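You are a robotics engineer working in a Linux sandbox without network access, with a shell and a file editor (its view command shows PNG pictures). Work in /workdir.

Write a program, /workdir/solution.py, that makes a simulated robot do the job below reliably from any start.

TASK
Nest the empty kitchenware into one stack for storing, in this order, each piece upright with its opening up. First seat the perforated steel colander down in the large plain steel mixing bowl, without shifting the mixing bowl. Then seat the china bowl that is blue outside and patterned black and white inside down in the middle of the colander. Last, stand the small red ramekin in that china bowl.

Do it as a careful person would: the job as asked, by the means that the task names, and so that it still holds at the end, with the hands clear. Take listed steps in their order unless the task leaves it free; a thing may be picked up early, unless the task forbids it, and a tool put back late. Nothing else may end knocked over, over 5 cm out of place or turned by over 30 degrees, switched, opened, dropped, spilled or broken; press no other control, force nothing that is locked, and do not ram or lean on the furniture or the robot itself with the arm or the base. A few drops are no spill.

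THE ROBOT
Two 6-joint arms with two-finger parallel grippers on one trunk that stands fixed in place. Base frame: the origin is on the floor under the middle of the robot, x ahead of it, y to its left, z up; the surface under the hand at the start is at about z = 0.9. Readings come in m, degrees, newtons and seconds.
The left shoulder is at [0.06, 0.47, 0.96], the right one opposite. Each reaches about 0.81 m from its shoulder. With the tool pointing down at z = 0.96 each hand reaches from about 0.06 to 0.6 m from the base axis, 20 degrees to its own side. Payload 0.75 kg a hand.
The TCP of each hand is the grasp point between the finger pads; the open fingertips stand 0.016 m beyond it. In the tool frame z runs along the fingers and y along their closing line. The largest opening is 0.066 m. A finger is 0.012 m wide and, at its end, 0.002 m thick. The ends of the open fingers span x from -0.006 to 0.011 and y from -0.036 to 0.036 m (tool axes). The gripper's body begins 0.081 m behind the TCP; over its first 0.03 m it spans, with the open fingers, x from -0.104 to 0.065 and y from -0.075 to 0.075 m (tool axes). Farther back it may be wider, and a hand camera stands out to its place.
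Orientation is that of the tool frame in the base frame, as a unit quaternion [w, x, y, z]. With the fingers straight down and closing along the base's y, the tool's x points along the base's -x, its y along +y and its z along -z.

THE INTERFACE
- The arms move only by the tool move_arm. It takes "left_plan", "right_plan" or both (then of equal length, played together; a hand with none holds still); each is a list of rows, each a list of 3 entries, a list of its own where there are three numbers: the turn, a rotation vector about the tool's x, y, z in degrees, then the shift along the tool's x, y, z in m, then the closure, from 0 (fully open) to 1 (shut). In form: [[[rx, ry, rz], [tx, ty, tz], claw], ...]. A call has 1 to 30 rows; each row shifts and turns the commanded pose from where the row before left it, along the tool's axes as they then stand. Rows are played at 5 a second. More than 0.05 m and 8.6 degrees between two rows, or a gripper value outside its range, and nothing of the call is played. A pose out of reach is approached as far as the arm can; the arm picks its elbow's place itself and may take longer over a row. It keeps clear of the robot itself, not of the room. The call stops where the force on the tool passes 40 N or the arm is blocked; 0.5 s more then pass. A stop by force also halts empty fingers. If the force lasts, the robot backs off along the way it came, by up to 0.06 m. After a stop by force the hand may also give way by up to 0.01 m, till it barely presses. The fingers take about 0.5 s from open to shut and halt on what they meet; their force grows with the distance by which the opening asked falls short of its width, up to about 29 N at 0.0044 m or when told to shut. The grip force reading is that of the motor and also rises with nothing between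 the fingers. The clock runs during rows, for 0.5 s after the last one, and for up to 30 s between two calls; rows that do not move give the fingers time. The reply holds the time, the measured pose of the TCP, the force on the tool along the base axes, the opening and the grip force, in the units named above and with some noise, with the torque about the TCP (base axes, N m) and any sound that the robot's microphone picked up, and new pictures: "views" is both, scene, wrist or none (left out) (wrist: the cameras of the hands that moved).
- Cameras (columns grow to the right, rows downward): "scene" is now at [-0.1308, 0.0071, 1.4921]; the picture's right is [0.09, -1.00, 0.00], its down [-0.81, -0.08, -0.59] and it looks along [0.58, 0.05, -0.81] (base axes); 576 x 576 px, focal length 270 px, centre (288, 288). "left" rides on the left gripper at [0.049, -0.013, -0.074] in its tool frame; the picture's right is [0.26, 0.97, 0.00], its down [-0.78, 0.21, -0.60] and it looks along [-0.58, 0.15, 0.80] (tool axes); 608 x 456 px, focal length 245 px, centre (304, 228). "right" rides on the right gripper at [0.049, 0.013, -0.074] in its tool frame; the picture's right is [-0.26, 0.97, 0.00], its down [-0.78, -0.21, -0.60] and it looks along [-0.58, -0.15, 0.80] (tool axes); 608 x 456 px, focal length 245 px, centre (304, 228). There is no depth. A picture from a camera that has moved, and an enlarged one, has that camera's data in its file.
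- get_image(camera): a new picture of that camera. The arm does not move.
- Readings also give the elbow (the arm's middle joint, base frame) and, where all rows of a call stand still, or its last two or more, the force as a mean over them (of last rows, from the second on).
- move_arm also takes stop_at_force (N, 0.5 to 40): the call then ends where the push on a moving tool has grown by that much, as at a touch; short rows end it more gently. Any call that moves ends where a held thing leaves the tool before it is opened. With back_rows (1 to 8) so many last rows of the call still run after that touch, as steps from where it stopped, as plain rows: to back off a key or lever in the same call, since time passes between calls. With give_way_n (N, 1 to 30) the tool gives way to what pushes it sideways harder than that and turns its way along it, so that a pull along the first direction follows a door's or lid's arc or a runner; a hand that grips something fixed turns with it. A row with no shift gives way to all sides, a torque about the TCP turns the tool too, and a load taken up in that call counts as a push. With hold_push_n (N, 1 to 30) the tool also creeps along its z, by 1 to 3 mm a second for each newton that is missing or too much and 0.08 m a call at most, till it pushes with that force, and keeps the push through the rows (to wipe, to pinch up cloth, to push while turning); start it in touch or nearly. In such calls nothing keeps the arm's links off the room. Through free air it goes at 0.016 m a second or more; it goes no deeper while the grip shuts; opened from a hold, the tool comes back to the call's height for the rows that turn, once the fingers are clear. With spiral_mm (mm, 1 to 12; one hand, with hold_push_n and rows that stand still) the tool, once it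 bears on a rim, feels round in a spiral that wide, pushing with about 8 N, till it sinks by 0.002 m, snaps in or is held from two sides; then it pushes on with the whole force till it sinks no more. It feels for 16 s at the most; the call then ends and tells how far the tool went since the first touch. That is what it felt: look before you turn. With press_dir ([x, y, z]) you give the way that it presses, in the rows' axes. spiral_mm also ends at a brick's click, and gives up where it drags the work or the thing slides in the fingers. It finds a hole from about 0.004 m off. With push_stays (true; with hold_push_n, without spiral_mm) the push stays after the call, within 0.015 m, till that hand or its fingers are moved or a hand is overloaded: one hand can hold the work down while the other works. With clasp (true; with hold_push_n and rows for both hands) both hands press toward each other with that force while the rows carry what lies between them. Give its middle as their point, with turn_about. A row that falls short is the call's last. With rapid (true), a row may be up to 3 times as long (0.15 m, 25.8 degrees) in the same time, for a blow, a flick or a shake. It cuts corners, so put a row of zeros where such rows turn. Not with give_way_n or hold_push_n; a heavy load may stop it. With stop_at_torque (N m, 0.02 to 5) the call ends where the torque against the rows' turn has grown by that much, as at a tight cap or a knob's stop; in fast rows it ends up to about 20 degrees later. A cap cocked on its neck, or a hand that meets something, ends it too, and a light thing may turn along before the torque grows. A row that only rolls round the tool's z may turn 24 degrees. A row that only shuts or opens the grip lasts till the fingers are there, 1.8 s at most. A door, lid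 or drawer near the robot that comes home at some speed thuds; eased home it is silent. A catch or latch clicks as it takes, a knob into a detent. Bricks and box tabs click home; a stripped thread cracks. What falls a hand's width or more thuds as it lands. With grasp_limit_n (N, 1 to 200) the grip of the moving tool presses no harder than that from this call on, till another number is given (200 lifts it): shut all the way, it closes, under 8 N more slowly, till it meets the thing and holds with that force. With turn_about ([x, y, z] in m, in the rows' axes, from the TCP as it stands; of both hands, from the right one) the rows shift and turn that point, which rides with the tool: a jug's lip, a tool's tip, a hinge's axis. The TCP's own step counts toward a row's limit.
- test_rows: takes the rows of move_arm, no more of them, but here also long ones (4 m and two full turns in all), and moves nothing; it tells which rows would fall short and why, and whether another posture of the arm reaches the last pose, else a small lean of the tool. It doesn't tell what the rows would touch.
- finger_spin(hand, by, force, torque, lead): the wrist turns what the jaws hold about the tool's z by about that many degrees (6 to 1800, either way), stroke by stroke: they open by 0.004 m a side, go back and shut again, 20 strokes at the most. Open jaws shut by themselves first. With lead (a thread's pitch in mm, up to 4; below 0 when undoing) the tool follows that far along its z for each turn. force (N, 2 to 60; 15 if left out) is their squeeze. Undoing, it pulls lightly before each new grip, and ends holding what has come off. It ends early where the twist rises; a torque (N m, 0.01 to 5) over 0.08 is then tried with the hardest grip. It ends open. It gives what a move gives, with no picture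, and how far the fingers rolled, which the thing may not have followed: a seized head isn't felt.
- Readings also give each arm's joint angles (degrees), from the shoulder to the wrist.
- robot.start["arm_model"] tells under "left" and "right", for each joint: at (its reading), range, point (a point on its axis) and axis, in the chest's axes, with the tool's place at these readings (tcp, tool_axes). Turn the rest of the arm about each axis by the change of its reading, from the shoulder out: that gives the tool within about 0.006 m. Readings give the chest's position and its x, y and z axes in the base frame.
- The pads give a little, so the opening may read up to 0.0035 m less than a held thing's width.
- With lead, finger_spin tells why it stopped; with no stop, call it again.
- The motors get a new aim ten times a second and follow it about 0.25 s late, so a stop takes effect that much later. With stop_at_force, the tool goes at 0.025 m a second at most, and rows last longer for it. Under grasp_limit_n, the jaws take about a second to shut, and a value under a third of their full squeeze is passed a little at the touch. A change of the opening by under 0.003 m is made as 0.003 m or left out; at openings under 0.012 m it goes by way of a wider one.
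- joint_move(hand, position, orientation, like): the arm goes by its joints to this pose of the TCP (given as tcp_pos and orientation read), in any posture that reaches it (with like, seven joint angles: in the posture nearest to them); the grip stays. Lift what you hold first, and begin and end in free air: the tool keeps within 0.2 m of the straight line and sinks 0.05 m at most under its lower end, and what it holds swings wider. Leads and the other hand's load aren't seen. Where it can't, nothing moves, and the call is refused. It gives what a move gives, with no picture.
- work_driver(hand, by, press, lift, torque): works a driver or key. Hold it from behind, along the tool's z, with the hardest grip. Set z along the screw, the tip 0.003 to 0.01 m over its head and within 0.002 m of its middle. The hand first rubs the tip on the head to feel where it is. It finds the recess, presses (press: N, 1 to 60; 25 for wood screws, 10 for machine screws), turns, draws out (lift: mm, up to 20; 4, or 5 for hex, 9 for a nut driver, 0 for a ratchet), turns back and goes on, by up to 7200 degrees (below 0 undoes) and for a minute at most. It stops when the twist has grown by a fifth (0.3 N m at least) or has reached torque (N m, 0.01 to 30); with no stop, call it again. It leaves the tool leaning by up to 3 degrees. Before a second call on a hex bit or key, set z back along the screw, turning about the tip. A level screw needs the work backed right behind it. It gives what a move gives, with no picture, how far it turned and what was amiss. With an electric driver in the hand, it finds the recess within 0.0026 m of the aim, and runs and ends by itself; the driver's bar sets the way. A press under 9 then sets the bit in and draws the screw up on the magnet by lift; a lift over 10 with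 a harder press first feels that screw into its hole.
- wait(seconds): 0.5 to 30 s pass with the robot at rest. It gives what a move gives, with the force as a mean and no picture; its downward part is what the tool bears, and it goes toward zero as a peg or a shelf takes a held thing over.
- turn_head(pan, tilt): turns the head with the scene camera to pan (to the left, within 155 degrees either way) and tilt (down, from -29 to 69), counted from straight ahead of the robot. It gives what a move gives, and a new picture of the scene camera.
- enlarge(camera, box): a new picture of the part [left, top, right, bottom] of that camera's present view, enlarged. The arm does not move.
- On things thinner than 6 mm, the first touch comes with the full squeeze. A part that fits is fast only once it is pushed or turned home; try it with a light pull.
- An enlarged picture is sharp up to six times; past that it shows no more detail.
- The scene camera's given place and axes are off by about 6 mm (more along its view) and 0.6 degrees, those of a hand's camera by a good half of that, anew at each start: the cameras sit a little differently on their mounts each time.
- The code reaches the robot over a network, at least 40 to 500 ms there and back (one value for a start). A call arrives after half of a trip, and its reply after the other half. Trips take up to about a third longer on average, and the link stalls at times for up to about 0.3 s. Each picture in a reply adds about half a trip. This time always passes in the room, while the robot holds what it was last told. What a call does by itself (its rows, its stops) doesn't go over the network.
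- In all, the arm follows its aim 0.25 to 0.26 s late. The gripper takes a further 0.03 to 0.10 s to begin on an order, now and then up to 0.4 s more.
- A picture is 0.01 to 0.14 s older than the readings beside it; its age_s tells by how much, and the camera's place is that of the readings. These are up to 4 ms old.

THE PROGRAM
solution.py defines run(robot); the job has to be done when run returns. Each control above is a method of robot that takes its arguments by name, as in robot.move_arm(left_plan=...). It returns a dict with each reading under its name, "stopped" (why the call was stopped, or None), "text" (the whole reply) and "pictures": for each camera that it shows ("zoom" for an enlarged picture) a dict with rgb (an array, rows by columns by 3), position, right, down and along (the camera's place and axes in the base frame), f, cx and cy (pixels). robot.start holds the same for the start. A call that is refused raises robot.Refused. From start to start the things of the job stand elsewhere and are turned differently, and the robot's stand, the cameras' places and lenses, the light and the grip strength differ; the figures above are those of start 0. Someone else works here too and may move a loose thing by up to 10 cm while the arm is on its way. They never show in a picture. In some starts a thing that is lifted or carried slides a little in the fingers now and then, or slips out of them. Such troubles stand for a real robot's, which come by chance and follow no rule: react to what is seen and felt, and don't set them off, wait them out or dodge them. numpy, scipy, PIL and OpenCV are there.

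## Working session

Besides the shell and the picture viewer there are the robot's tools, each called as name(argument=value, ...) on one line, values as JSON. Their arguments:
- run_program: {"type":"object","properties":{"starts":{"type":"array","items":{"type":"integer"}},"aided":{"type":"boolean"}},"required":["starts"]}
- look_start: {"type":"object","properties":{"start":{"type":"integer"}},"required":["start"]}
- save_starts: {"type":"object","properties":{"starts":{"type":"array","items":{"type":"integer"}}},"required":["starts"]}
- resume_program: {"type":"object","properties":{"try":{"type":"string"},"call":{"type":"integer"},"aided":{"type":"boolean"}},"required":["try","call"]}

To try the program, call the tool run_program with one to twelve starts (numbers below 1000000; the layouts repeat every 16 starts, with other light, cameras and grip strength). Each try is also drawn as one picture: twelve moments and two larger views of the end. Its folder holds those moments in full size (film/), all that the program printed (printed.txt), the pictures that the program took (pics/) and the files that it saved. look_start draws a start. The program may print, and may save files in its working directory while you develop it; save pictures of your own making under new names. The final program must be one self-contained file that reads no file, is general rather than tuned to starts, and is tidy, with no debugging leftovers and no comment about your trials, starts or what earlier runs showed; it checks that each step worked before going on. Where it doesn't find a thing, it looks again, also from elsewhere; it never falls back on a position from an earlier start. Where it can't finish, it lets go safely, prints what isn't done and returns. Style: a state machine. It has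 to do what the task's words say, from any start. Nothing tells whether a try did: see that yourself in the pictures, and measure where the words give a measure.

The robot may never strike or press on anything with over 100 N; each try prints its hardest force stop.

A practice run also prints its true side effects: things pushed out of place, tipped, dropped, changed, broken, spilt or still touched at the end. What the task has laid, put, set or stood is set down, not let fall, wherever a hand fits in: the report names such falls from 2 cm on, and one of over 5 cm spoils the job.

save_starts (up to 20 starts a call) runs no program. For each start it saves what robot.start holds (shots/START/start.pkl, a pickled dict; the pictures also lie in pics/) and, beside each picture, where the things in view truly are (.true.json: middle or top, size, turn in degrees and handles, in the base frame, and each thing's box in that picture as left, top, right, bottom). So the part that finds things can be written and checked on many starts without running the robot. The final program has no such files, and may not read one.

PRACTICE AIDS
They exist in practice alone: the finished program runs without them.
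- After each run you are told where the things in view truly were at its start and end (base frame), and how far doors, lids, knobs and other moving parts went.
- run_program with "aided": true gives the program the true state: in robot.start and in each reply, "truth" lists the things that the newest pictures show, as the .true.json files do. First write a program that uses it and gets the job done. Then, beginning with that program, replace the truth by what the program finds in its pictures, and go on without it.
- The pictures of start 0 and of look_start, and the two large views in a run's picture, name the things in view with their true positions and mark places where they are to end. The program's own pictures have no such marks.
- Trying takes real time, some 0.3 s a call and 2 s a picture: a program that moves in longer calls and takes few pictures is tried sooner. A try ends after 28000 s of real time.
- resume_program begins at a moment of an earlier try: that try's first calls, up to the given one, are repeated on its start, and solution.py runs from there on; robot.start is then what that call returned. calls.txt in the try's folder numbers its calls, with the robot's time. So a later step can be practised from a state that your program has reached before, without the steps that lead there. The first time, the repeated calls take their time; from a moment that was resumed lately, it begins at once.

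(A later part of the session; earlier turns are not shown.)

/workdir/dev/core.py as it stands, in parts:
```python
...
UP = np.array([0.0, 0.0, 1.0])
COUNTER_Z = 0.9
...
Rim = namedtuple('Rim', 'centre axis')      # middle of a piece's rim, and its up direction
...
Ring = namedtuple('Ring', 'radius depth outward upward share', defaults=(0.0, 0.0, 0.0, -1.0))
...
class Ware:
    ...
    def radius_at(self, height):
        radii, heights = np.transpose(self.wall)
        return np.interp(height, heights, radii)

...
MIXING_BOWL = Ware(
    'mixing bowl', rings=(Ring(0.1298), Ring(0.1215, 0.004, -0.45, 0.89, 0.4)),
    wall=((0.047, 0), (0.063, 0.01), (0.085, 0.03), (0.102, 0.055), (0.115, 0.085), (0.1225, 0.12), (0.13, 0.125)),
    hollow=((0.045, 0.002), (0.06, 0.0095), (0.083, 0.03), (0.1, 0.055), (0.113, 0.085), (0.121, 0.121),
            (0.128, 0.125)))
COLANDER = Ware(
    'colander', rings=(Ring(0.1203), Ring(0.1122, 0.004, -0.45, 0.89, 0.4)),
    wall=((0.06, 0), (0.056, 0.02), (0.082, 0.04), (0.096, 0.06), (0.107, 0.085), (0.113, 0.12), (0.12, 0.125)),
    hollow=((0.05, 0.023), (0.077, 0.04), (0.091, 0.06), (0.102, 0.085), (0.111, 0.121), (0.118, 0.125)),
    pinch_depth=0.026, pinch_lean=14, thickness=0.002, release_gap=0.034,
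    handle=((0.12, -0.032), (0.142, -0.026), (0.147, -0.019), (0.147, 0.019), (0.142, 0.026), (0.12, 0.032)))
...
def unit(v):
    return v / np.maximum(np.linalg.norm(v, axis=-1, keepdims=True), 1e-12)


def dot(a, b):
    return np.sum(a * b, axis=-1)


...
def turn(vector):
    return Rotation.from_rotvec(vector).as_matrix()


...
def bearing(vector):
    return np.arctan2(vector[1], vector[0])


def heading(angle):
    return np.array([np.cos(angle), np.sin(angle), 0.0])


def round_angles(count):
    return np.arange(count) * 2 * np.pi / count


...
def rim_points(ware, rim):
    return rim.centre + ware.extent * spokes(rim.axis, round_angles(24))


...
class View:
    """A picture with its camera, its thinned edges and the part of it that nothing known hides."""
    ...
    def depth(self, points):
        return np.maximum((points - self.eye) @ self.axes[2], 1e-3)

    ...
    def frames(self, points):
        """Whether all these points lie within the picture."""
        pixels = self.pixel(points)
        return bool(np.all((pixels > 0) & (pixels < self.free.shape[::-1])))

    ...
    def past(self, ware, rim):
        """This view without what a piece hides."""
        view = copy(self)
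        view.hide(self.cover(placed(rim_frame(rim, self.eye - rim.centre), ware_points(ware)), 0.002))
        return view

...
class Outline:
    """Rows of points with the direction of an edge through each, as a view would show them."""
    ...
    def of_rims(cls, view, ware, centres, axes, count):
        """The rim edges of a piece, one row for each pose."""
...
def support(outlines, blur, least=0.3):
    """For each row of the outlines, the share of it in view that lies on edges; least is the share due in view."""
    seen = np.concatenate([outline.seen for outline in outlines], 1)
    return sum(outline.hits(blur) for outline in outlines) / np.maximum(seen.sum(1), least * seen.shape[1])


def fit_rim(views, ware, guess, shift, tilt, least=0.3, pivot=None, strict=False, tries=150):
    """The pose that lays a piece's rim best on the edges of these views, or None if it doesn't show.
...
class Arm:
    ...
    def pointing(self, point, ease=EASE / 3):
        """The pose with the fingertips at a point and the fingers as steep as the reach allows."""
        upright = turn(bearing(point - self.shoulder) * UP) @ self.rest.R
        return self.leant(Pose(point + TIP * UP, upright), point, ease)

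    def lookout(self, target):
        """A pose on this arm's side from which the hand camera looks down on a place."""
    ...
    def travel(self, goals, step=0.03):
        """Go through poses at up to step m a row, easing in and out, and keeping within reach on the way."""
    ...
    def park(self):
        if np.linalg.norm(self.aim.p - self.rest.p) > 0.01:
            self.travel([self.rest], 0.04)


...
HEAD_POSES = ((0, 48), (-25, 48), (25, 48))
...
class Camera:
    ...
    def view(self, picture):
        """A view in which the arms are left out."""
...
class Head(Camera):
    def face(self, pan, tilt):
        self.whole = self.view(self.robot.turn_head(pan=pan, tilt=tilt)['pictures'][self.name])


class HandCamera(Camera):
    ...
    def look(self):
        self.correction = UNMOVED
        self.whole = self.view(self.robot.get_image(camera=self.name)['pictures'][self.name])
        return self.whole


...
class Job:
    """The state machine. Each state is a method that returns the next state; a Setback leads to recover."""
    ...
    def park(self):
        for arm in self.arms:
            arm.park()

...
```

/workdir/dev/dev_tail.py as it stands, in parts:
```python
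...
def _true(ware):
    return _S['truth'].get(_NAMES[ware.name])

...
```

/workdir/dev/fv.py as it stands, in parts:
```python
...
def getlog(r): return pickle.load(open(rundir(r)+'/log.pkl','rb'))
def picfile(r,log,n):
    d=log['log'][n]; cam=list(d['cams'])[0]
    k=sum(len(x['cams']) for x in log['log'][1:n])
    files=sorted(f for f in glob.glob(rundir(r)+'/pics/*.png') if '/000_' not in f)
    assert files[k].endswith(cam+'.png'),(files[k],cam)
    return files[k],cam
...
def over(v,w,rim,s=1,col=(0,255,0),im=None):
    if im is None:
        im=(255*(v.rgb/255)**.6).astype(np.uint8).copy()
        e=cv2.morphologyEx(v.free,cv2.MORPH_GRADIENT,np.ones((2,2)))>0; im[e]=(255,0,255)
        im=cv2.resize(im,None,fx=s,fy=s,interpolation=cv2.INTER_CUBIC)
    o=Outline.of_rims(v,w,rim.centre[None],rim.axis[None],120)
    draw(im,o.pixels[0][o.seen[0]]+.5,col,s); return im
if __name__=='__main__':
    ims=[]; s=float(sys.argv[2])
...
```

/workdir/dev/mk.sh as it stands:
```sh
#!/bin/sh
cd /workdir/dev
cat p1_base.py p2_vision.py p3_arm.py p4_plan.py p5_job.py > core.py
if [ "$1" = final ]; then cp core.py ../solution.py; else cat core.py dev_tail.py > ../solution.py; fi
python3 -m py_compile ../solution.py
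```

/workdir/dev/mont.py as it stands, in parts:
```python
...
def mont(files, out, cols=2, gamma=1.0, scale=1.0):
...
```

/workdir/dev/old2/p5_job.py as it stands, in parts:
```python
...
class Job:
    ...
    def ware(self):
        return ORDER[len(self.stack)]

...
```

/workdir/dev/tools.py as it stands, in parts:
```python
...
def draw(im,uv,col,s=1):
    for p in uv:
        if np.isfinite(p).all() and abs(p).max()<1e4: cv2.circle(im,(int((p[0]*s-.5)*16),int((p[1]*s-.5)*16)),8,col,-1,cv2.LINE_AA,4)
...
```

View /workdir/pics/a.png

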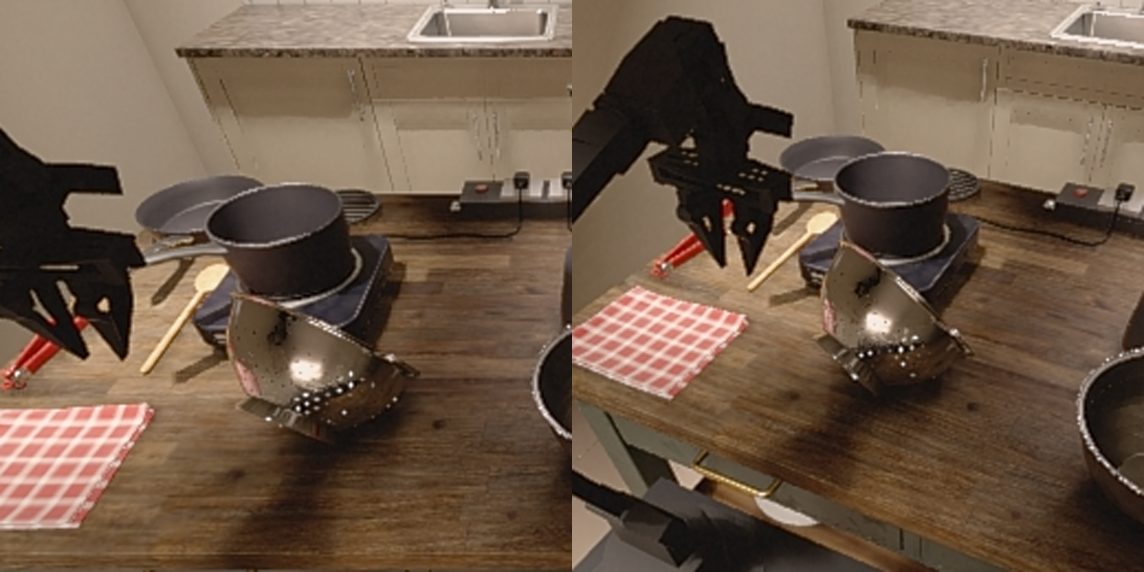

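```bash
cd /workdir/dev && cat > t46.py <<'EOF'
from fv import *
import time
r='22_200'; log=getlog(r)
h=np.array([[0.408,0.229,1.034],[0.551,0.484,0.994]]); mid=np.array([.433,.378,.985])
ax=unit(h.mean(0)-mid); true=Rim(mid+.0625*ax,ax); print(true, np.degrees(bearing(ax)))
ims=[]
for d in log['log'][23:62]:
    if d['call'] in('get_image','turn_head'):
        fn,cam=picfile(r,log,d['n']); pic=dict(d['cams'][cam]); pic['rgb']=np.asarray(Image.open(fn).convert('RGB'))
        v=View(pic); t0=time.time()
        if not v.frames(rim_points(COLANDER,true)): print(d['n'],cam,'out'); continue
        xs,ys=np.arange(.2,.75,.008),np.arange(-.1,.66,.008)
        C=np.stack(np.meshgrid(xs,ys,[1.015],indexing='ij'),-1).reshape(-1,3)
        blur=float(np.clip(np.round(0.005*v.focal/np.median(v.depth(C)),1),1.2,6))
        best=[]
        for a in round_angles(36):
            A=np.sin(np.radians(62))*heading(a)+np.cos(np.radians(62))*UP
            s=support([Outline.of_rims(v,COLANDER,C,A[None],40)],blur)*(unit(v.eye-C)@A>.2)
            best.append((s.max(),C[s.argmax()],A))
        best.sort(key=lambda b:-b[0])
        f=fit_rim([v],COLANDER,true,.02,4.)
        print(d['n'],cam,'facing %.2f'%(unit(v.eye-true.centre)@ax),'%.1fs'%(time.time()-t0),[(round(b[0],2),b[1][:2].round(2).tolist(),round(np.degrees(bearing(b[2])))) for b in best[:3]], 'true fit', f and support([Outline.of_rims(v,COLANDER,f.centre[None],f.axis[None],180)],1.2).round(2))
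        if cam!='scene':
            im=over(v,COLANDER,f or true); ims.append(over(v,COLANDER,Rim(*best[0][1:]),1,(255,0,0),im))
mont(ims,'/workdir/pics/a.png',2)
EOF
python3 t46.py
```

```text
Rim(centre=array([0.4824, 0.3552, 1.0158]), axis=array([ 0.7899, -0.3652,  0.4926])) -24.81419699053515
23 scene facing -0.13 3.8s [(np.float64(0.54), [0.41, -0.07], 180), (np.float64(0.54), [0.39, -0.06], 170), (np.float64(0.52), [0.39, -0.05], 160)] true fit [0.58]
25 scene facing -0.13 3.8s [(np.float64(0.55), [0.39, -0.06], 170), (np.float64(0.54), [0.39, -0.06], 180), (np.float64(0.53), [0.38, -0.07], -170)] true fit [0.57]
29 scene out
32 scene facing -0.15 3.8s [(np.float64(0.57), [0.39, -0.06], 180), (np.float64(0.56), [0.39, -0.06], 170), (np.float64(0.54), [0.39, -0.05], 160)] true fit [0.6]
36 right out
39 right facing 0.35 3.9s [(np.float64(0.82), [0.4, -0.09], -110), (np.float64(0.79), [0.41, -0.1], -100), (np.float64(0.77), [0.4, -0.09], -120)] true fit [0.43]
44 right facing 0.18 3.8s [(np.float64(0.53), [0.42, -0.07], -140), (np.float64(0.52), [0.41, -0.04], -150), (np.float64(0.52), [0.42, -0.07], -130)] true fit [0.35]
49 left facing -0.10 3.9s [(np.float64(0.62), [0.4, -0.08], 110), (np.float64(0.61), [0.4, -0.08], 120), (np.float64(0.61), [0.41, -0.07], 100)] true fit [0.61]
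54 left out
58 left out
```

View /workdir/pics/a.png

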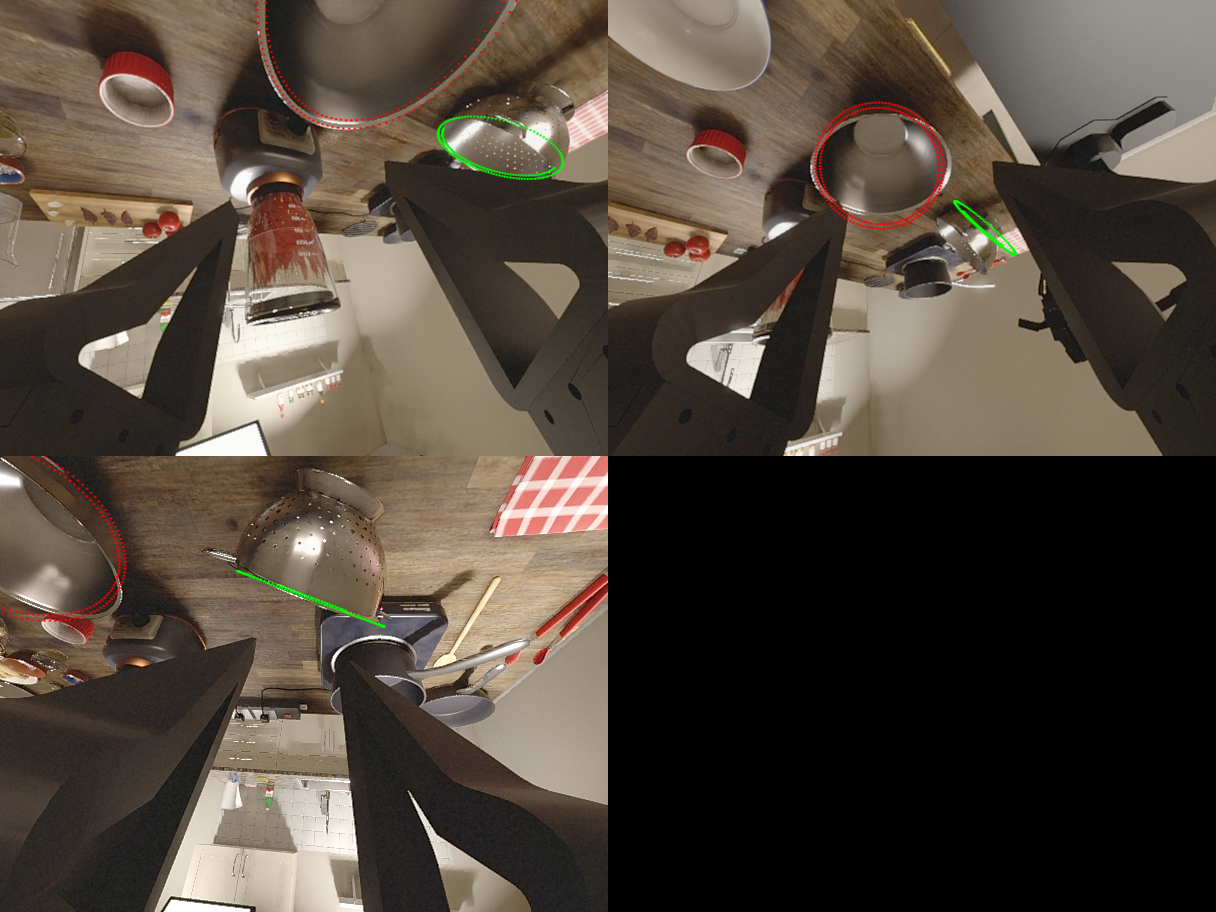

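```bash
cd /workdir/dev && cat > t47.py <<'EOF'
from fv import *
import time
def of_wall(view, ware, centres, axes):
    heights = np.tile(np.arange(0.005, ware.height - 0.006, 0.005), 2)[:, None]
    sides = np.repeat([-1.0, 1.0], len(heights) // 2)[:, None]
    radii = ware.radius_at(heights)
    slopes = (ware.radius_at(heights + 0.003) - ware.radius_at(heights - 0.003)) / 0.006
    axes = axes[:, None]
    hubs = centres[:, None] + (heights - ware.height) * axes
    sight = view.eye - hubs
    across = np.cross(axes, sight)
    cosine = (radii + slopes * dot(sight, axes)[..., None]) / np.linalg.norm(across, axis=-1, keepdims=True)
    radial = cosine * unit(np.cross(across, axes)) + sides * np.sqrt(np.clip(1 - cosine ** 2, 0, 1)) * unit(across)
    points = hubs + radii * radial
    o = Outline(view, points, np.cross(radial - slopes * axes, points - view.eye))
    o.seen &= abs(cosine[..., 0]) < 1
    return o
import dataclasses
LY=dataclasses.replace(COLANDER, rings=(Ring(0.1203,0,.6,.0,-.15), Ring(0.1203,0,-.1,1,.1),Ring(0.06,0.125,0.5,-0.87,0.0)))
TILT=np.radians(62); Z=1.012
def scores(v,C,A,blur):
    return support([Outline.of_rims(v,LY,C,A,24),of_wall(v,COLANDER,C,A)],blur,.4)
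def search(v,near,R=.26):
    g=np.arange(-R,R,.012)
    P=np.stack(np.meshgrid(near[0]+g,near[1]+g,round_angles(30),indexing='ij'),-1).reshape(-1,3)
    px=v.focal/np.median(v.depth(np.r_[near[:2],Z][None]))
    rng=np.random.default_rng(0)
    for m,keep,spread in ((.007,60,(.005,.005,.09)),(.0035,20,(.002,.002,.04)),(.002,1,None)):
        C=np.c_[P[:,:2],np.full(len(P),Z)]; A=np.c_[np.sin(TILT)*np.cos(P[:,2]),np.sin(TILT)*np.sin(P[:,2]),np.full(len(P),np.cos(TILT))]
        blur=float(max(1.2,round(m*px,1)))
        s=np.concatenate([scores(v,C[k:k+4000],A[k:k+4000],blur) for k in range(0,len(P),4000)])
        o=np.argsort(-s)[:keep]
        if spread is None: return Rim(C[o[0]],A[o[0]]),s[o[0]]
        P=(P[o][:,None]+rng.normal(size=(100,3))*spread).reshape(-1,3)
def show(v,rim,col,im=None):
    im=over(v,LY,rim,1,col,im); o=of_wall(v,COLANDER,rim.centre[None],rim.axis[None]); draw(im,o.pixels[0][o.seen[0]]+.5,col); return im
if __name__=='__main__':
    r='22_200'; log=getlog(r)
    true=Rim(np.array([0.4824,0.3552,1.0158]),np.array([0.7899,-0.3652,0.4926]))
    ims=[]
    for n in (1,23,32,39,44,49):
        d=log['log'][n if n>1 else 2]
        fn,cam=picfile(r,log,d['n']); pic=dict(d['cams'][cam]); pic['rgb']=np.asarray(Image.open(fn).convert('RGB'))
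        v=View(pic).past(MIXING_BOWL,Rim(np.array([.4,-.05,1.025]),UP)); t0=time.time()
        f,s=search(v,np.array([.41,.23]))
        print(n,cam,'%.1fs'%(time.time()-t0),f.centre,round(np.degrees(bearing(f.axis))),round(s,2))
        ims.append(show(v,f,(0,255,0))[:456,:576])
    mont(ims,'/workdir/pics/a.png',3)
EOF
python3 t47.py
```

```text
1 scene 2.2s [0.6327 0.4623 1.012 ] -167 0.61
23 scene 2.1s [0.3611 0.3744 1.012 ] -132 0.49
32 scene 2.1s [0.3302 0.1453 1.012 ] 154 0.49
39 right 2.1s [0.4126 0.2329 1.012 ] -144 0.48
44 right 2.0s [0.5453 0.3697 1.012 ] -28 0.52
49 left 2.1s [0.489  0.3427 1.012 ] -27 0.52
```

View /workdir/pics/a.png

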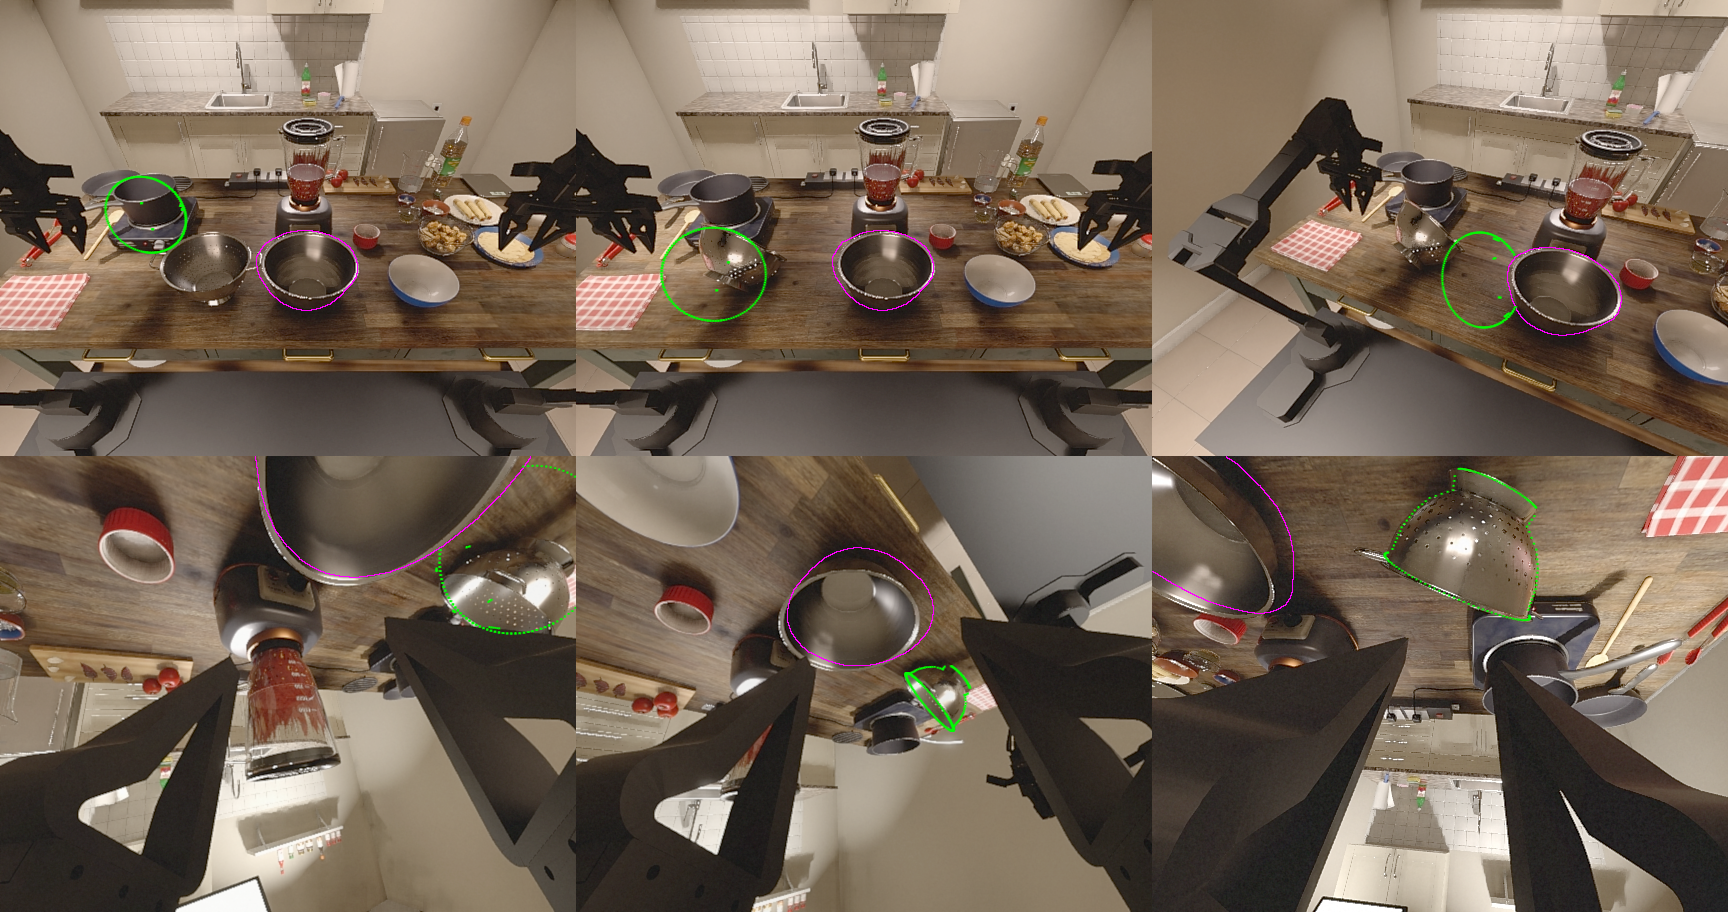

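```bash
cd /workdir/dev && cat > exp_topple.py <<'EOF'

def _topple(job):
    job.head.face(*HEAD_POSES[0])
    t = _true(COLANDER); c = np.array(t['centre']); arm = job.arms[0]
    h = np.array(t['handles']); ha = bearing(h[0] - h[1])
    az = np.radians([-25, 10, 45, 90, 135, 175, -140, -50][int(abs(job.robot.start['left_force'][0]) * 10 + abs(job.robot.start['right_force'][1]) * 10 + job.robot.start['head pan, tilt'][0] * 10) % 8])
    d = heading(az); edge = np.r_[c[:2], COUNTER_Z] + 0.06 * d
    pts = [edge + turn(np.radians(a) * np.cross(UP, d)) @ (0.04 * d + 0.085 * UP) for a in (0, 15, 30, 45, 52)]
    arm.opening = 0.02
    s = np.r_[c[:2], 1.0] + 0.06 * d
    arm.travel([arm.pointing(s + 0.12 * UP), arm.pointing(s)])
    try:
        arm.travel([arm.pointing(p) for p in pts], 0.008)
    except Setback as e: print(e)
    arm.travel([arm.pointing(pts[-1] + 0.05 * d + 0.06 * UP), arm.pointing(pts[-1] + 0.05 * d + 0.27 * UP)], 0.015)
    arm.park()
    job.head.face(*HEAD_POSES[0]); t = _true(COLANDER)
    print('TOPPLED', np.degrees(az), t['centre'], t['tilt'])
    job.ware, job.rim, job.arm, job.setbacks = COLANDER, Rim(c + 0.0625 * UP, UP), arm, 1
_sv = Job.survey
def _s2(self):
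    nxt = _sv(self)
    _topple(self)
    if _ONLY_LOOK:
        for arm in self.arms:
            for dx in (0, .12):
                with suppress(Setback):
                    arm.travel([arm.lookout(self.rim.centre + [dx, 0, 0])], 0.04)
                self.hand_cameras[arm].look()
            arm.park()
        return None
    return nxt
Job.survey = _s2
EOF
./mk.sh; (cat core.py dev_tail.py exp_topple.py; echo "_ONLY_LOOK=True") > ../solution.py
```

```text
(no output)
```

run_program(starts=[0,1,2,3,4,5,6,7], aided=true)

```text
start 0: the program ran to its end; ended at 34 s after 19 calls; force stops 0; side effects: none; picture: runs/026_start0/film.png
truly, at the start (base frame, m): colander middle [0.41, 0.33, 0.962], turned -90.0 degrees; steel mixing bowl middle [0.4, 0.05, 0.962], turned -90.0 degrees; serving bowl middle [0.4, -0.253, 0.937], turned 10.0 degrees; ramekin middle [0.607, -0.244, 0.923], turned -14.0 degrees; pork rind middle [0.555, -0.425, 0.946], turned -72.0 degrees; pork rind middle [0.581, -0.426, 0.957], turned -104.0 degrees; hot plate knob middle [0.57, 0.537, 0.942], turned to -90.0 degrees (shut -90.0, open 90.0); pork rind middle [0.581, -0.435, 0.939], turned -68.0 degrees; pork rind middle [0.6, -0.479, 0.95], turned -49.0 degrees; pork rind middle [0.587, -0.467, 0.931], turned -36.0 degrees; pork rind middle [0.586, -0.38, 0.934], turned -150.0 degrees; pork rind middle [0.621, -0.443, 0.958], turned 22.0 degrees; pork rind middle [0.604, -0.391, 0.945], turned -147.0 degrees; pork rind middle [0.614, -0.458, 0.941], turned -25.0 degrees; pork rind middle [0.604, -0.414, 0.933], turned -166.0 degrees; pork rind middle [0.608, -0.367, 0.948], turned -142.0 degrees
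truly, at the end (base frame, m): colander middle [0.507, 0.284, 0.965], turned -86.0 degrees; steel mixing bowl middle [0.415, 0.043, 0.962], turned -113.0 degrees; serving bowl middle [0.4, -0.253, 0.937], turned 10.0 degrees; ramekin middle [0.607, -0.244, 0.923], turned -14.0 degrees; pork rind middle [0.555, -0.425, 0.946], turned -72.0 degrees; pork rind middle [0.581, -0.426, 0.957], turned -104.0 degrees; pork rind middle [0.567, -0.41, 0.932], turned -95.0 degrees; hot plate knob middle [0.57, 0.537, 0.942], turned to -90.0 degrees (shut -90.0, open 90.0); pork rind middle [0.581, -0.435, 0.939], turned -68.0 degrees; pork rind middle [0.6, -0.479, 0.95], turned -49.0 degrees; pork rind middle [0.587, -0.467, 0.931], turned -36.0 degrees; pork rind middle [0.586, -0.38, 0.934], turned -150.0 degrees; pork rind middle [0.621, -0.443, 0.958], turned 22.0 degrees; pork rind middle [0.604, -0.391, 0.945], turned -147.0 degrees; pork rind middle [0.614, -0.458, 0.941], turned -25.0 degrees; pork rind middle [0.604, -0.414, 0.933], turned -166.0 degrees
truly, parts that move: hot plate knob turns from -90 (shut) to 90 (open) degrees: -90 at the start, -90 to -90 on the way, -90 at the end; middle table drawer slides from 0 (shut) to 340 (open) mm: 0 at the start, 0 to 0 on the way, 0 at the end; blender speed dial turns from -60 (shut) to 60 (open) degrees: -60 at the start, -60 to -60 on the way, -60 at the end
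TOPPLED -25.0 [0.507, 0.284, 0.965] 2
Not done: nesting the colander, the china bowl, the ramekin.

start 1: the program ran to its end; ended at 41 s after 20 calls; force stops 0; side effects: none; picture: runs/026_start1/film.png
truly, at the start (base frame, m): colander middle [0.41, 0.23, 0.962], turned -90.0 degrees; steel mixing bowl middle [0.33, -0.093, 0.962], turned -89.0 degrees; serving bowl middle [0.335, -0.44, 0.937], turned 129.0 degrees; ramekin middle [0.558, -0.306, 0.923], turned -91.0 degrees; hot plate knob middle [0.57, 0.437, 0.942], turned to -90.0 degrees (shut -90.0, open 90.0); tea towel middle [0.365, 0.761, 0.903], its own corners [[0.265, 0.634, 0.901], [0.271, 0.634, 0.903], [0.27, 0.642, 0.904], [0.267, 0.645, 0.907]], 26% lying open; left table drawer middle [0.449, 0.54, 0.765], slid to 0.0 (shut 0.0, open 0.34); pork rind middle [0.555, -0.525, 0.946], turned -73.0 degrees; saucepan middle [0.664, 0.548, 1.032], turned 142.0 degrees; pork rind middle [0.608, -0.467, 0.948], turned -142.0 degrees; pork rind middle [0.581, -0.526, 0.957], turned -104.0 degrees; pork rind middle [0.604, -0.492, 0.945], turned -147.0 degrees
truly, at the end (base frame, m): colander middle [0.422, 0.229, 0.962], turned 19.0 degrees; steel mixing bowl middle [0.322, -0.101, 0.962], turned -85.0 degrees; serving bowl middle [0.335, -0.44, 0.937], turned 129.0 degrees; ramekin middle [0.558, -0.306, 0.923], turned -91.0 degrees; pork rind middle [0.555, -0.525, 0.946], turned -73.0 degrees; hot plate knob middle [0.57, 0.437, 0.942], turned to -90.0 degrees (shut -90.0, open 90.0); pork rind middle [0.581, -0.526, 0.957], turned -104.0 degrees; pork rind middle [0.581, -0.535, 0.939], turned -68.0 degrees; pork rind middle [0.586, -0.48, 0.934], turned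 -150.0 degrees; pork rind middle [0.604, -0.492, 0.945], turned -147.0 degrees; pork rind middle [0.608, -0.467, 0.948], turned -142.0 degrees; pork rind middle [0.587, -0.567, 0.931], turned -36.0 degrees; pork rind middle [0.6, -0.579, 0.95], turned -49.0 degrees; pork rind middle [0.604, -0.515, 0.933], turned -166.0 degrees; pork rind middle [0.621, -0.543, 0.958], turned 22.0 degrees; pork rind middle [0.613, -0.558, 0.941], turned -25.0 degrees
truly, parts that move: hot plate knob turns from -90 (shut) to 90 (open) degrees: -90 at the start, -90 to -90 on the way, -90 at the end; left table drawer slides from 0 (shut) to 340 (open) mm: 0 at the start, 0 to 0 on the way, 0 at the end; blender speed dial turns from -60 (shut) to 60 (open) degrees: -60 at the start, -60 to -60 on the way, -60 at the end; middle table drawer slides from 0 (shut) to 340 (open) mm: 0 at the start, 0 to 0 on the way, 0 at the end; blender pulse button slides from 0 (shut) to 3 (open) mm: -0 at the start, -0 to -0 on the way, -0 at the end
TOPPLED -140.0 [0.422, 0.229, 0.962] 0
Not done: nesting the colander, the china bowl, the ramekin.

start 2: the program ran to its end; ended at 33 s after 19 calls; force stops 0; side effects: none; picture: runs/026_start2/film.png
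truly, at the start (base frame, m): colander middle [0.46, 0.33, 0.962], turned -90.0 degrees; steel mixing bowl middle [0.45, 0.05, 0.962], turned -90.0 degrees; serving bowl middle [0.371, -0.272, 0.937], turned -124.0 degrees; ramekin middle [0.709, -0.175, 0.923], turned -62.0 degrees; pork rind middle [0.605, -0.425, 0.946], turned -72.0 degrees; pork rind middle [0.631, -0.426, 0.957], turned -104.0 degrees; hot plate knob middle [0.62, 0.537, 0.942], turned to -90.0 degrees (shut -90.0, open 90.0); pork rind middle [0.631, -0.435, 0.939], turned -68.0 degrees; pork rind middle [0.65, -0.479, 0.95], turned -49.0 degrees; pork rind middle [0.636, -0.38, 0.934], turned -150.0 degrees; pork rind middle [0.654, -0.391, 0.945], turned -147.0 degrees; pork rind middle [0.671, -0.443, 0.958], turned 22.0 degrees; pork rind middle [0.664, -0.458, 0.941], turned -25.0 degrees; pork rind middle [0.654, -0.414, 0.933], turned -166.0 degrees; pork rind middle [0.658, -0.367, 0.948], turned -142.0 degrees; pork rind middle [0.669, -0.43, 0.941], turned 174.0 degrees
truly, at the end (base frame, m): colander middle [0.338, 0.322, 0.962], turned -103.0 degrees; steel mixing bowl middle [0.445, 0.05, 0.962], turned -83.0 degrees; serving bowl middle [0.371, -0.272, 0.937], turned -124.0 degrees; ramekin middle [0.709, -0.175, 0.923], turned -62.0 degrees; pork rind middle [0.605, -0.425, 0.946], turned -72.0 degrees; pork rind middle [0.631, -0.426, 0.957], turned -104.0 degrees; hot plate knob middle [0.62, 0.537, 0.942], turned to -90.0 degrees (shut -90.0, open 90.0); pork rind middle [0.631, -0.435, 0.939], turned -68.0 degrees; pork rind middle [0.65, -0.479, 0.95], turned -49.0 degrees; pork rind middle [0.636, -0.38, 0.934], turned -150.0 degrees; pork rind middle [0.654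, -0.391, 0.945], turned -147.0 degrees; pork rind middle [0.671, -0.443, 0.958], turned 22.0 degrees; pork rind middle [0.664, -0.458, 0.941], turned -25.0 degrees; pork rind middle [0.654, -0.414, 0.933], turned -166.0 degrees; pork rind middle [0.658, -0.367, 0.948], turned -142.0 degrees; pork rind middle [0.669, -0.43, 0.941], turned 174.0 degrees
truly, parts that move: hot plate knob turns from -90 (shut) to 90 (open) degrees: -90 at the start, -90 to -90 on the way, -90 at the end; middle table drawer slides from 0 (shut) to 340 (open) mm: 0 at the start, 0 to 0 on the way, 0 at the end; left table drawer slides from 0 (shut) to 340 (open) mm: 0 at the start, 0 to 0 on the way, 0 at the end; blender speed dial turns from -60 (shut) to 60 (open) degrees: -60 at the start, -60 to -60 on the way, -60 at the end; blender pulse button slides from 0 (shut) to 3 (open) mm: -0 at the start, -0 to -0 on the way, -0 at the end; right table drawer slides from 0 (shut) to 340 (open) mm: 0 at the start, 0 to 0 on the way, 0 at the end
TOPPLED 175.0 [0.338, 0.322, 0.962] 0
Not done: nesting the colander, the china bowl, the ramekin.

start 3: the program ran to its end; ended at 36 s after 20 calls; force stops 0; side effects: none; picture: runs/026_start3/film.png
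truly, at the start (base frame, m): colander middle [0.41, 0.23, 0.962], turned -90.0 degrees; steel mixing bowl middle [0.39, -0.089, 0.962], turned -88.0 degrees; serving bowl middle [0.337, -0.354, 0.937], turned 8.0 degrees; ramekin middle [0.607, -0.339, 0.923], turned -39.0 degrees; hot plate knob middle [0.57, 0.437, 0.942], turned to -90.0 degrees (shut -90.0, open 90.0); tea towel middle [0.365, 0.761, 0.903], its own corners [[0.265, 0.634, 0.901], [0.271, 0.634, 0.903], [0.27, 0.642, 0.904], [0.267, 0.645, 0.907]], 26% lying open; left table drawer middle [0.449, 0.54, 0.765], slid to 0.0 (shut 0.0, open 0.34); saucepan middle [0.664, 0.548, 1.032], turned 142.0 degrees; pork rind middle [0.608, -0.467, 0.948], turned -142.0 degrees; pork rind middle [0.581, -0.526, 0.957], turned -104.0 degrees
truly, at the end (base frame, m): colander middle [0.495, 0.316, 0.962], turned -86.0 degrees; steel mixing bowl middle [0.39, -0.089, 0.962], turned -88.0 degrees; serving bowl middle [0.337, -0.354, 0.937], turned 8.0 degrees; ramekin middle [0.607, -0.339, 0.923], turned -39.0 degrees; pork rind middle [0.555, -0.525, 0.946], turned -73.0 degrees; pork rind middle [0.581, -0.526, 0.957], turned -104.0 degrees; pork rind middle [0.581, -0.535, 0.939], turned -68.0 degrees; pork rind middle [0.586, -0.48, 0.934], turned -150.0 degrees; pork rind middle [0.608, -0.467, 0.948], turned -142.0 degrees; pork rind middle [0.604, -0.492, 0.945], turned -147.0 degrees; pork rind middle [0.587, -0.567, 0.931], turned -36.0 degrees; pork rind middle [0.6, -0.579, 0.95], turned -49.0 degrees; pork rind middle [0.604, -0.515, 0.933], turned -166.0 degrees; pork rind middle [0.621, -0.543, 0.958], turned 22.0 degrees; tea towel middle [0.365, 0.761, 0.903], its own corners [[0.265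, 0.634, 0.901], [0.271, 0.634, 0.903], [0.27, 0.642, 0.904], [0.267, 0.645, 0.907]], 26% lying open; pork rind middle [0.613, -0.558, 0.941], turned -25.0 degrees
truly, parts that move: hot plate knob turns from -90 (shut) to 90 (open) degrees: -90 at the start, -90 to -90 on the way, -90 at the end; left table drawer slides from 0 (shut) to 340 (open) mm: 0 at the start, 0 to 0 on the way, 0 at the end; blender speed dial turns from -60 (shut) to 60 (open) degrees: -60 at the start, -60 to -60 on the way, -60 at the end; blender pulse button slides from 0 (shut) to 3 (open) mm: -0 at the start, -0 to -0 on the way, -0 at the end; middle table drawer slides from 0 (shut) to 340 (open) mm: 0 at the start, 0 to 0 on the way, 0 at the end
TOPPLED 45.0 [0.495, 0.316, 0.962] 0
Not done: nesting the colander, the china bowl, the ramekin.

start 4: the program ran to its end; ended at 36 s after 19 calls; force stops 0; side effects: none; picture: runs/026_start4/film.png
truly, at the start (base frame, m): colander middle [0.424, 0.349, 0.962], turned 7.0 degrees; steel mixing bowl middle [0.37, 0.062, 0.962], turned 178.0 degrees; serving bowl middle [0.34, -0.226, 0.937], turned 39.0 degrees; ramekin middle [0.579, -0.126, 0.923], turned 40.0 degrees; pork rind middle [0.555, -0.375, 0.946], turned -72.0 degrees; pork rind middle [0.581, -0.376, 0.957], turned -104.0 degrees; pork rind middle [0.6, -0.429, 0.95], turned -49.0 degrees; pork rind middle [0.581, -0.385, 0.939], turned -68.0 degrees; hot plate knob middle [0.57, 0.587, 0.942], turned to -90.0 degrees (shut -90.0, open 90.0); pork rind middle [0.587, -0.417, 0.931], turned -36.0 degrees; pork rind middle [0.614, -0.408, 0.941], turned -25.0 degrees; pork rind middle [0.621, -0.393, 0.958], turned 22.0 degrees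; pork rind middle [0.619, -0.38, 0.941], turned 174.0 degrees; pork rind middle [0.634, -0.428, 0.949], turned -23.0 degrees; large glass bowl middle [0.615, -0.375, 0.938], turned -90.0 degrees; pork rind middle [0.608, -0.317, 0.948], turned -142.0 degrees
truly, at the end (base frame, m): colander middle [0.41, 0.35, 0.962], turned -1.0 degrees; steel mixing bowl middle [0.37, 0.062, 0.962], turned 178.0 degrees; serving bowl middle [0.34, -0.226, 0.937], turned 39.0 degrees; ramekin middle [0.579, -0.126, 0.923], turned 40.0 degrees; pork rind middle [0.555, -0.375, 0.946], turned -72.0 degrees; pork rind middle [0.581, -0.376, 0.957], turned -104.0 degrees; pork rind middle [0.6, -0.429, 0.95], turned -49.0 degrees; pork rind middle [0.581, -0.385, 0.939], turned -68.0 degrees; pork rind middle [0.587, -0.417, 0.931], turned -36.0 degrees; hot plate knob middle [0.57, 0.587, 0.942], turned to -90.0 degrees (shut -90.0, open 90.0); pork rind middle [0.614, -0.408, 0.941], turned -25.0 degrees; pork rind middle [0.621, -0.393, 0.958], turned 22.0 degrees; pork rind middle [0.619, -0.38, 0.941], turned 174.0 degrees; pork rind middle [0.634, -0.428, 0.949], turned -23.0 degrees; large glass bowl middle [0.615, -0.375, 0.938], turned -90.0 degrees; pork rind middle [0.608, -0.317, 0.948], turned -142.0 degrees
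truly, parts that move: hot plate knob turns from -90 (shut) to 90 (open) degrees: -90 at the start, -90 to -90 on the way, -90 at the end; blender speed dial turns from -60 (shut) to 60 (open) degrees: -60 at the start, -60 to -60 on the way, -60 at the end; blender pulse button slides from 0 (shut) to 3 (open) mm: -0 at the start, -0 to -0 on the way, -0 at the end; middle table drawer slides from 0 (shut) to 340 (open) mm: 0 at the start, 0 to 0 on the way, 0 at the end; left table drawer slides from 0 (shut) to 340 (open) mm: 0 at the start, 0 to 0 on the way, 0 at the end
TOPPLED 45.0 [0.41, 0.35, 0.962] 0
Not done: nesting the colander, the china bowl, the ramekin.

start 5: the program ran to its end; ended at 38 s after 19 calls; force stops 0; side effects: none; picture: runs/026_start5/film.png
truly, at the start (base frame, m): colander middle [0.41, 0.28, 0.962], turned -90.0 degrees; steel mixing bowl middle [0.4, 0.0, 0.962], turned -90.0 degrees; serving bowl middle [0.326, -0.28, 0.937], turned -119.0 degrees; ramekin middle [0.603, -0.296, 0.923], turned 146.0 degrees; pork rind middle [0.555, -0.475, 0.946], turned -72.0 degrees; pork rind middle [0.581, -0.476, 0.957], turned -104.0 degrees; hot plate knob middle [0.57, 0.487, 0.942], turned to -90.0 degrees (shut -90.0, open 90.0); pork rind middle [0.581, -0.485, 0.939], turned -68.0 degrees; pork rind middle [0.586, -0.43, 0.934], turned -150.0 degrees; pork rind middle [0.587, -0.517, 0.931], turned -36.0 degrees; pork rind middle [0.6, -0.529, 0.95], turned -49.0 degrees; pork rind middle [0.604, -0.441, 0.945], turned -147.0 degrees; pork rind middle [0.608, -0.417, 0.948], turned -142.0 degrees; pork rind middle [0.604, -0.464, 0.933], turned -166.0 degrees; pork rind middle [0.621, -0.493, 0.958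], turned 22.0 degrees; pork rind middle [0.614, -0.508, 0.941], turned -25.0 degrees
truly, at the end (base frame, m): colander middle [0.405, 0.328, 0.962], turned -94.0 degrees; steel mixing bowl middle [0.4, 0.0, 0.962], turned -90.0 degrees; serving bowl middle [0.326, -0.28, 0.937], turned -119.0 degrees; ramekin middle [0.603, -0.296, 0.923], turned 146.0 degrees; pork rind middle [0.555, -0.475, 0.946], turned -72.0 degrees; pork rind middle [0.581, -0.476, 0.957], turned -104.0 degrees; hot plate knob middle [0.57, 0.487, 0.942], turned to -90.0 degrees (shut -90.0, open 90.0); pork rind middle [0.581, -0.485, 0.939], turned -68.0 degrees; pork rind middle [0.586, -0.43, 0.934], turned -150.0 degrees; pork rind middle [0.587, -0.517, 0.931], turned -36.0 degrees; pork rind middle [0.6, -0.529, 0.95], turned -49.0 degrees; pork rind middle [0.604, -0.441, 0.945], turned -147.0 degrees; pork rind middle [0.608, -0.417, 0.948], turned -142.0 degrees; pork rind middle [0.604, -0.464, 0.933], turned -166.0 degrees; pork rind middle [0.621, -0.493, 0.958], turned 22.0 degrees; pork rind middle [0.614, -0.508, 0.941], turned -25.0 degrees
truly, parts that move: hot plate knob turns from -90 (shut) to 90 (open) degrees: -90 at the start, -90 to -90 on the way, -90 at the end; left table drawer slides from 0 (shut) to 340 (open) mm: 0 at the start, 0 to 0 on the way, 0 at the end; blender speed dial turns from -60 (shut) to 60 (open) degrees: -60 at the start, -60 to -60 on the way, -60 at the end; blender pulse button slides from 0 (shut) to 3 (open) mm: -0 at the start, -0 to -0 on the way, -0 at the end; middle table drawer slides from 0 (shut) to 340 (open) mm: 0 at the start, 0 to 0 on the way, 0 at the end
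TOPPLED 90.0 [0.405, 0.328, 0.962] 0
Not done: nesting the colander, the china bowl, the ramekin.

start 6: the program ran to its end; ended at 37 s after 20 calls; force stops 0; side effects: none; picture: runs/026_start6/film.png
truly, at the start (base frame, m): colander middle [0.41, 0.18, 0.962], turned -90.0 degrees; steel mixing bowl middle [0.4, -0.1, 0.962], turned -90.0 degrees; serving bowl middle [0.368, -0.43, 0.937], turned 78.0 degrees; ramekin middle [0.668, -0.308, 0.923], turned -177.0 degrees; hot plate knob middle [0.57, 0.387, 0.942], turned to -90.0 degrees (shut -90.0, open 90.0); tea towel middle [0.365, 0.711, 0.903], its own corners [[0.265, 0.584, 0.901], [0.271, 0.584, 0.903], [0.27, 0.592, 0.904], [0.267, 0.595, 0.907]], 26% lying open; left table drawer middle [0.449, 0.49, 0.765], slid to 0.0 (shut 0.0, open 0.34); saucepan middle [0.664, 0.498, 1.032], turned 142.0 degrees; blender pulse button middle [0.603, -0.13, 0.949], slid to -0.0 (shut 0.0, open 0.003); blender lid middle [0.695, -0.099, 1.248], turned 89.0 degrees; clear filler cap middle [0.695, -0.098, 1.245], turned 89.0 degrees; blender jar middle [0.695, -0.111, 1.138], turned 89.0 degrees
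truly, at the end (base frame, m): colander middle [0.425, 0.187, 0.962], turned -88.0 degrees; steel mixing bowl middle [0.4, -0.1, 0.962], turned -90.0 degrees; serving bowl middle [0.368, -0.43, 0.937], turned 78.0 degrees; ramekin middle [0.668, -0.308, 0.923], turned -177.0 degrees; pork rind middle [0.555, -0.575, 0.946], turned -73.0 degrees; hot plate knob middle [0.57, 0.387, 0.942], turned to -90.0 degrees (shut -90.0, open 90.0); tea towel middle [0.365, 0.711, 0.903], its own corners [[0.265, 0.584, 0.901], [0.271, 0.584, 0.903], [0.27, 0.592, 0.904], [0.267, 0.595, 0.907]], 26% lying open; pork rind middle [0.581, -0.576, 0.957], turned -104.0 degrees; pork rind middle [0.608, -0.517, 0.948], turned -142.0 degrees; pork rind middle [0.581, -0.585, 0.939], turned -68.0 degrees; pork rind middle [0.604, -0.542, 0.945], turned -147.0 degrees; pork rind middle [0.604, -0.565, 0.933], turned -166.0 degrees; pork rind middle [0.587, -0.617, 0.931], turned -36.0 degrees; pork rind middle [0.621, -0.593, 0.958], turned 22.0 degrees; pork rind middle [0.6, -0.629, 0.95], turned -49.0 degrees; large glass bowl middle [0.615, -0.575, 0.938], turned -90.0 degrees
truly, parts that move: hot plate knob turns from -90 (shut) to 90 (open) degrees: -90 at the start, -90 to -90 on the way, -90 at the end; left table drawer slides from 0 (shut) to 340 (open) mm: 0 at the start, 0 to 0 on the way, 0 at the end; blender pulse button slides from 0 (shut) to 3 (open) mm: -0 at the start, -0 to -0 on the way, -0 at the end; middle table drawer slides from 0 (shut) to 340 (open) mm: 0 at the start, 0 to 0 on the way, 0 at the end; blender speed dial turns from -60 (shut) to 60 (open) degrees: -60 at the start, -60 to -60 on the way, -60 at the end
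TOPPLED 10.0 [0.425, 0.187, 0.962] 0
Not done: nesting the colander, the china bowl, the ramekin.

start 7: the program ran to its end; ended at 46 s after 20 calls; force stops 0; side effects: none; picture: runs/026_start7/film.png
truly, at the start (base frame, m): colander middle [0.46, 0.23, 0.962], turned -90.0 degrees; steel mixing bowl middle [0.398, -0.125, 0.962], turned -174.0 degrees; serving bowl middle [0.365, -0.418, 0.937], turned -7.0 degrees; ramekin middle [0.634, -0.264, 0.923], turned 123.0 degrees; hot plate knob middle [0.62, 0.437, 0.942], turned to -90.0 degrees (shut -90.0, open 90.0); tea towel middle [0.415, 0.761, 0.903], its own corners [[0.315, 0.634, 0.901], [0.321, 0.634, 0.903], [0.32, 0.642, 0.904], [0.317, 0.645, 0.907]], 26% lying open; left table drawer middle [0.499, 0.54, 0.765], slid to 0.0 (shut 0.0, open 0.34)
truly, at the end (base frame, m): colander middle [0.39, 0.288, 0.962], turned -88.0 degrees; steel mixing bowl middle [0.398, -0.125, 0.962], turned -174.0 degrees; serving bowl middle [0.365, -0.418, 0.937], turned -7.0 degrees; ramekin middle [0.634, -0.264, 0.923], turned 123.0 degrees; pork rind middle [0.605, -0.525, 0.946], turned -72.0 degrees; hot plate knob middle [0.62, 0.437, 0.942], turned to -90.0 degrees (shut -90.0, open 90.0); pork rind middle [0.631, -0.526, 0.957], turned -104.0 degrees; pork rind middle [0.631, -0.535, 0.939], turned -68.0 degrees; tea towel middle [0.415, 0.761, 0.903], its own corners [[0.315, 0.634, 0.901], [0.321, 0.634, 0.903], [0.32, 0.642, 0.904], [0.317, 0.645, 0.907]], 26% lying open; pork rind middle [0.654, -0.491, 0.945], turned -147.0 degrees; pork rind middle [0.658, -0.467, 0.948], turned -142.0 degrees; pork rind middle [0.637, -0.567, 0.931], turned -36.0 degrees; pork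 rind middle [0.65, -0.579, 0.95], turned -49.0 degrees; pork rind middle [0.654, -0.514, 0.933], turned -166.0 degrees; pork rind middle [0.671, -0.543, 0.958], turned 22.0 degrees; pork rind middle [0.664, -0.558, 0.941], turned -25.0 degrees
truly, parts that move: hot plate knob turns from -90 (shut) to 90 (open) degrees: -90 at the start, -90 to -90 on the way, -90 at the end; left table drawer slides from 0 (shut) to 340 (open) mm: 0 at the start, 0 to 0 on the way, 0 at the end; blender speed dial turns from -60 (shut) to 60 (open) degrees: -60 at the start, -60 to -60 on the way, -60 at the end; blender pulse button slides from 0 (shut) to 3 (open) mm: -0 at the start, -0 to -0 on the way, -0 at the end; middle table drawer slides from 0 (shut) to 340 (open) mm: 0 at the start, 0 to 0 on the way, 0 at the end
TOPPLED -50.0 [0.39, 0.288, 0.962] 0
Not done: nesting the colander, the china bowl, the ramekin.
```

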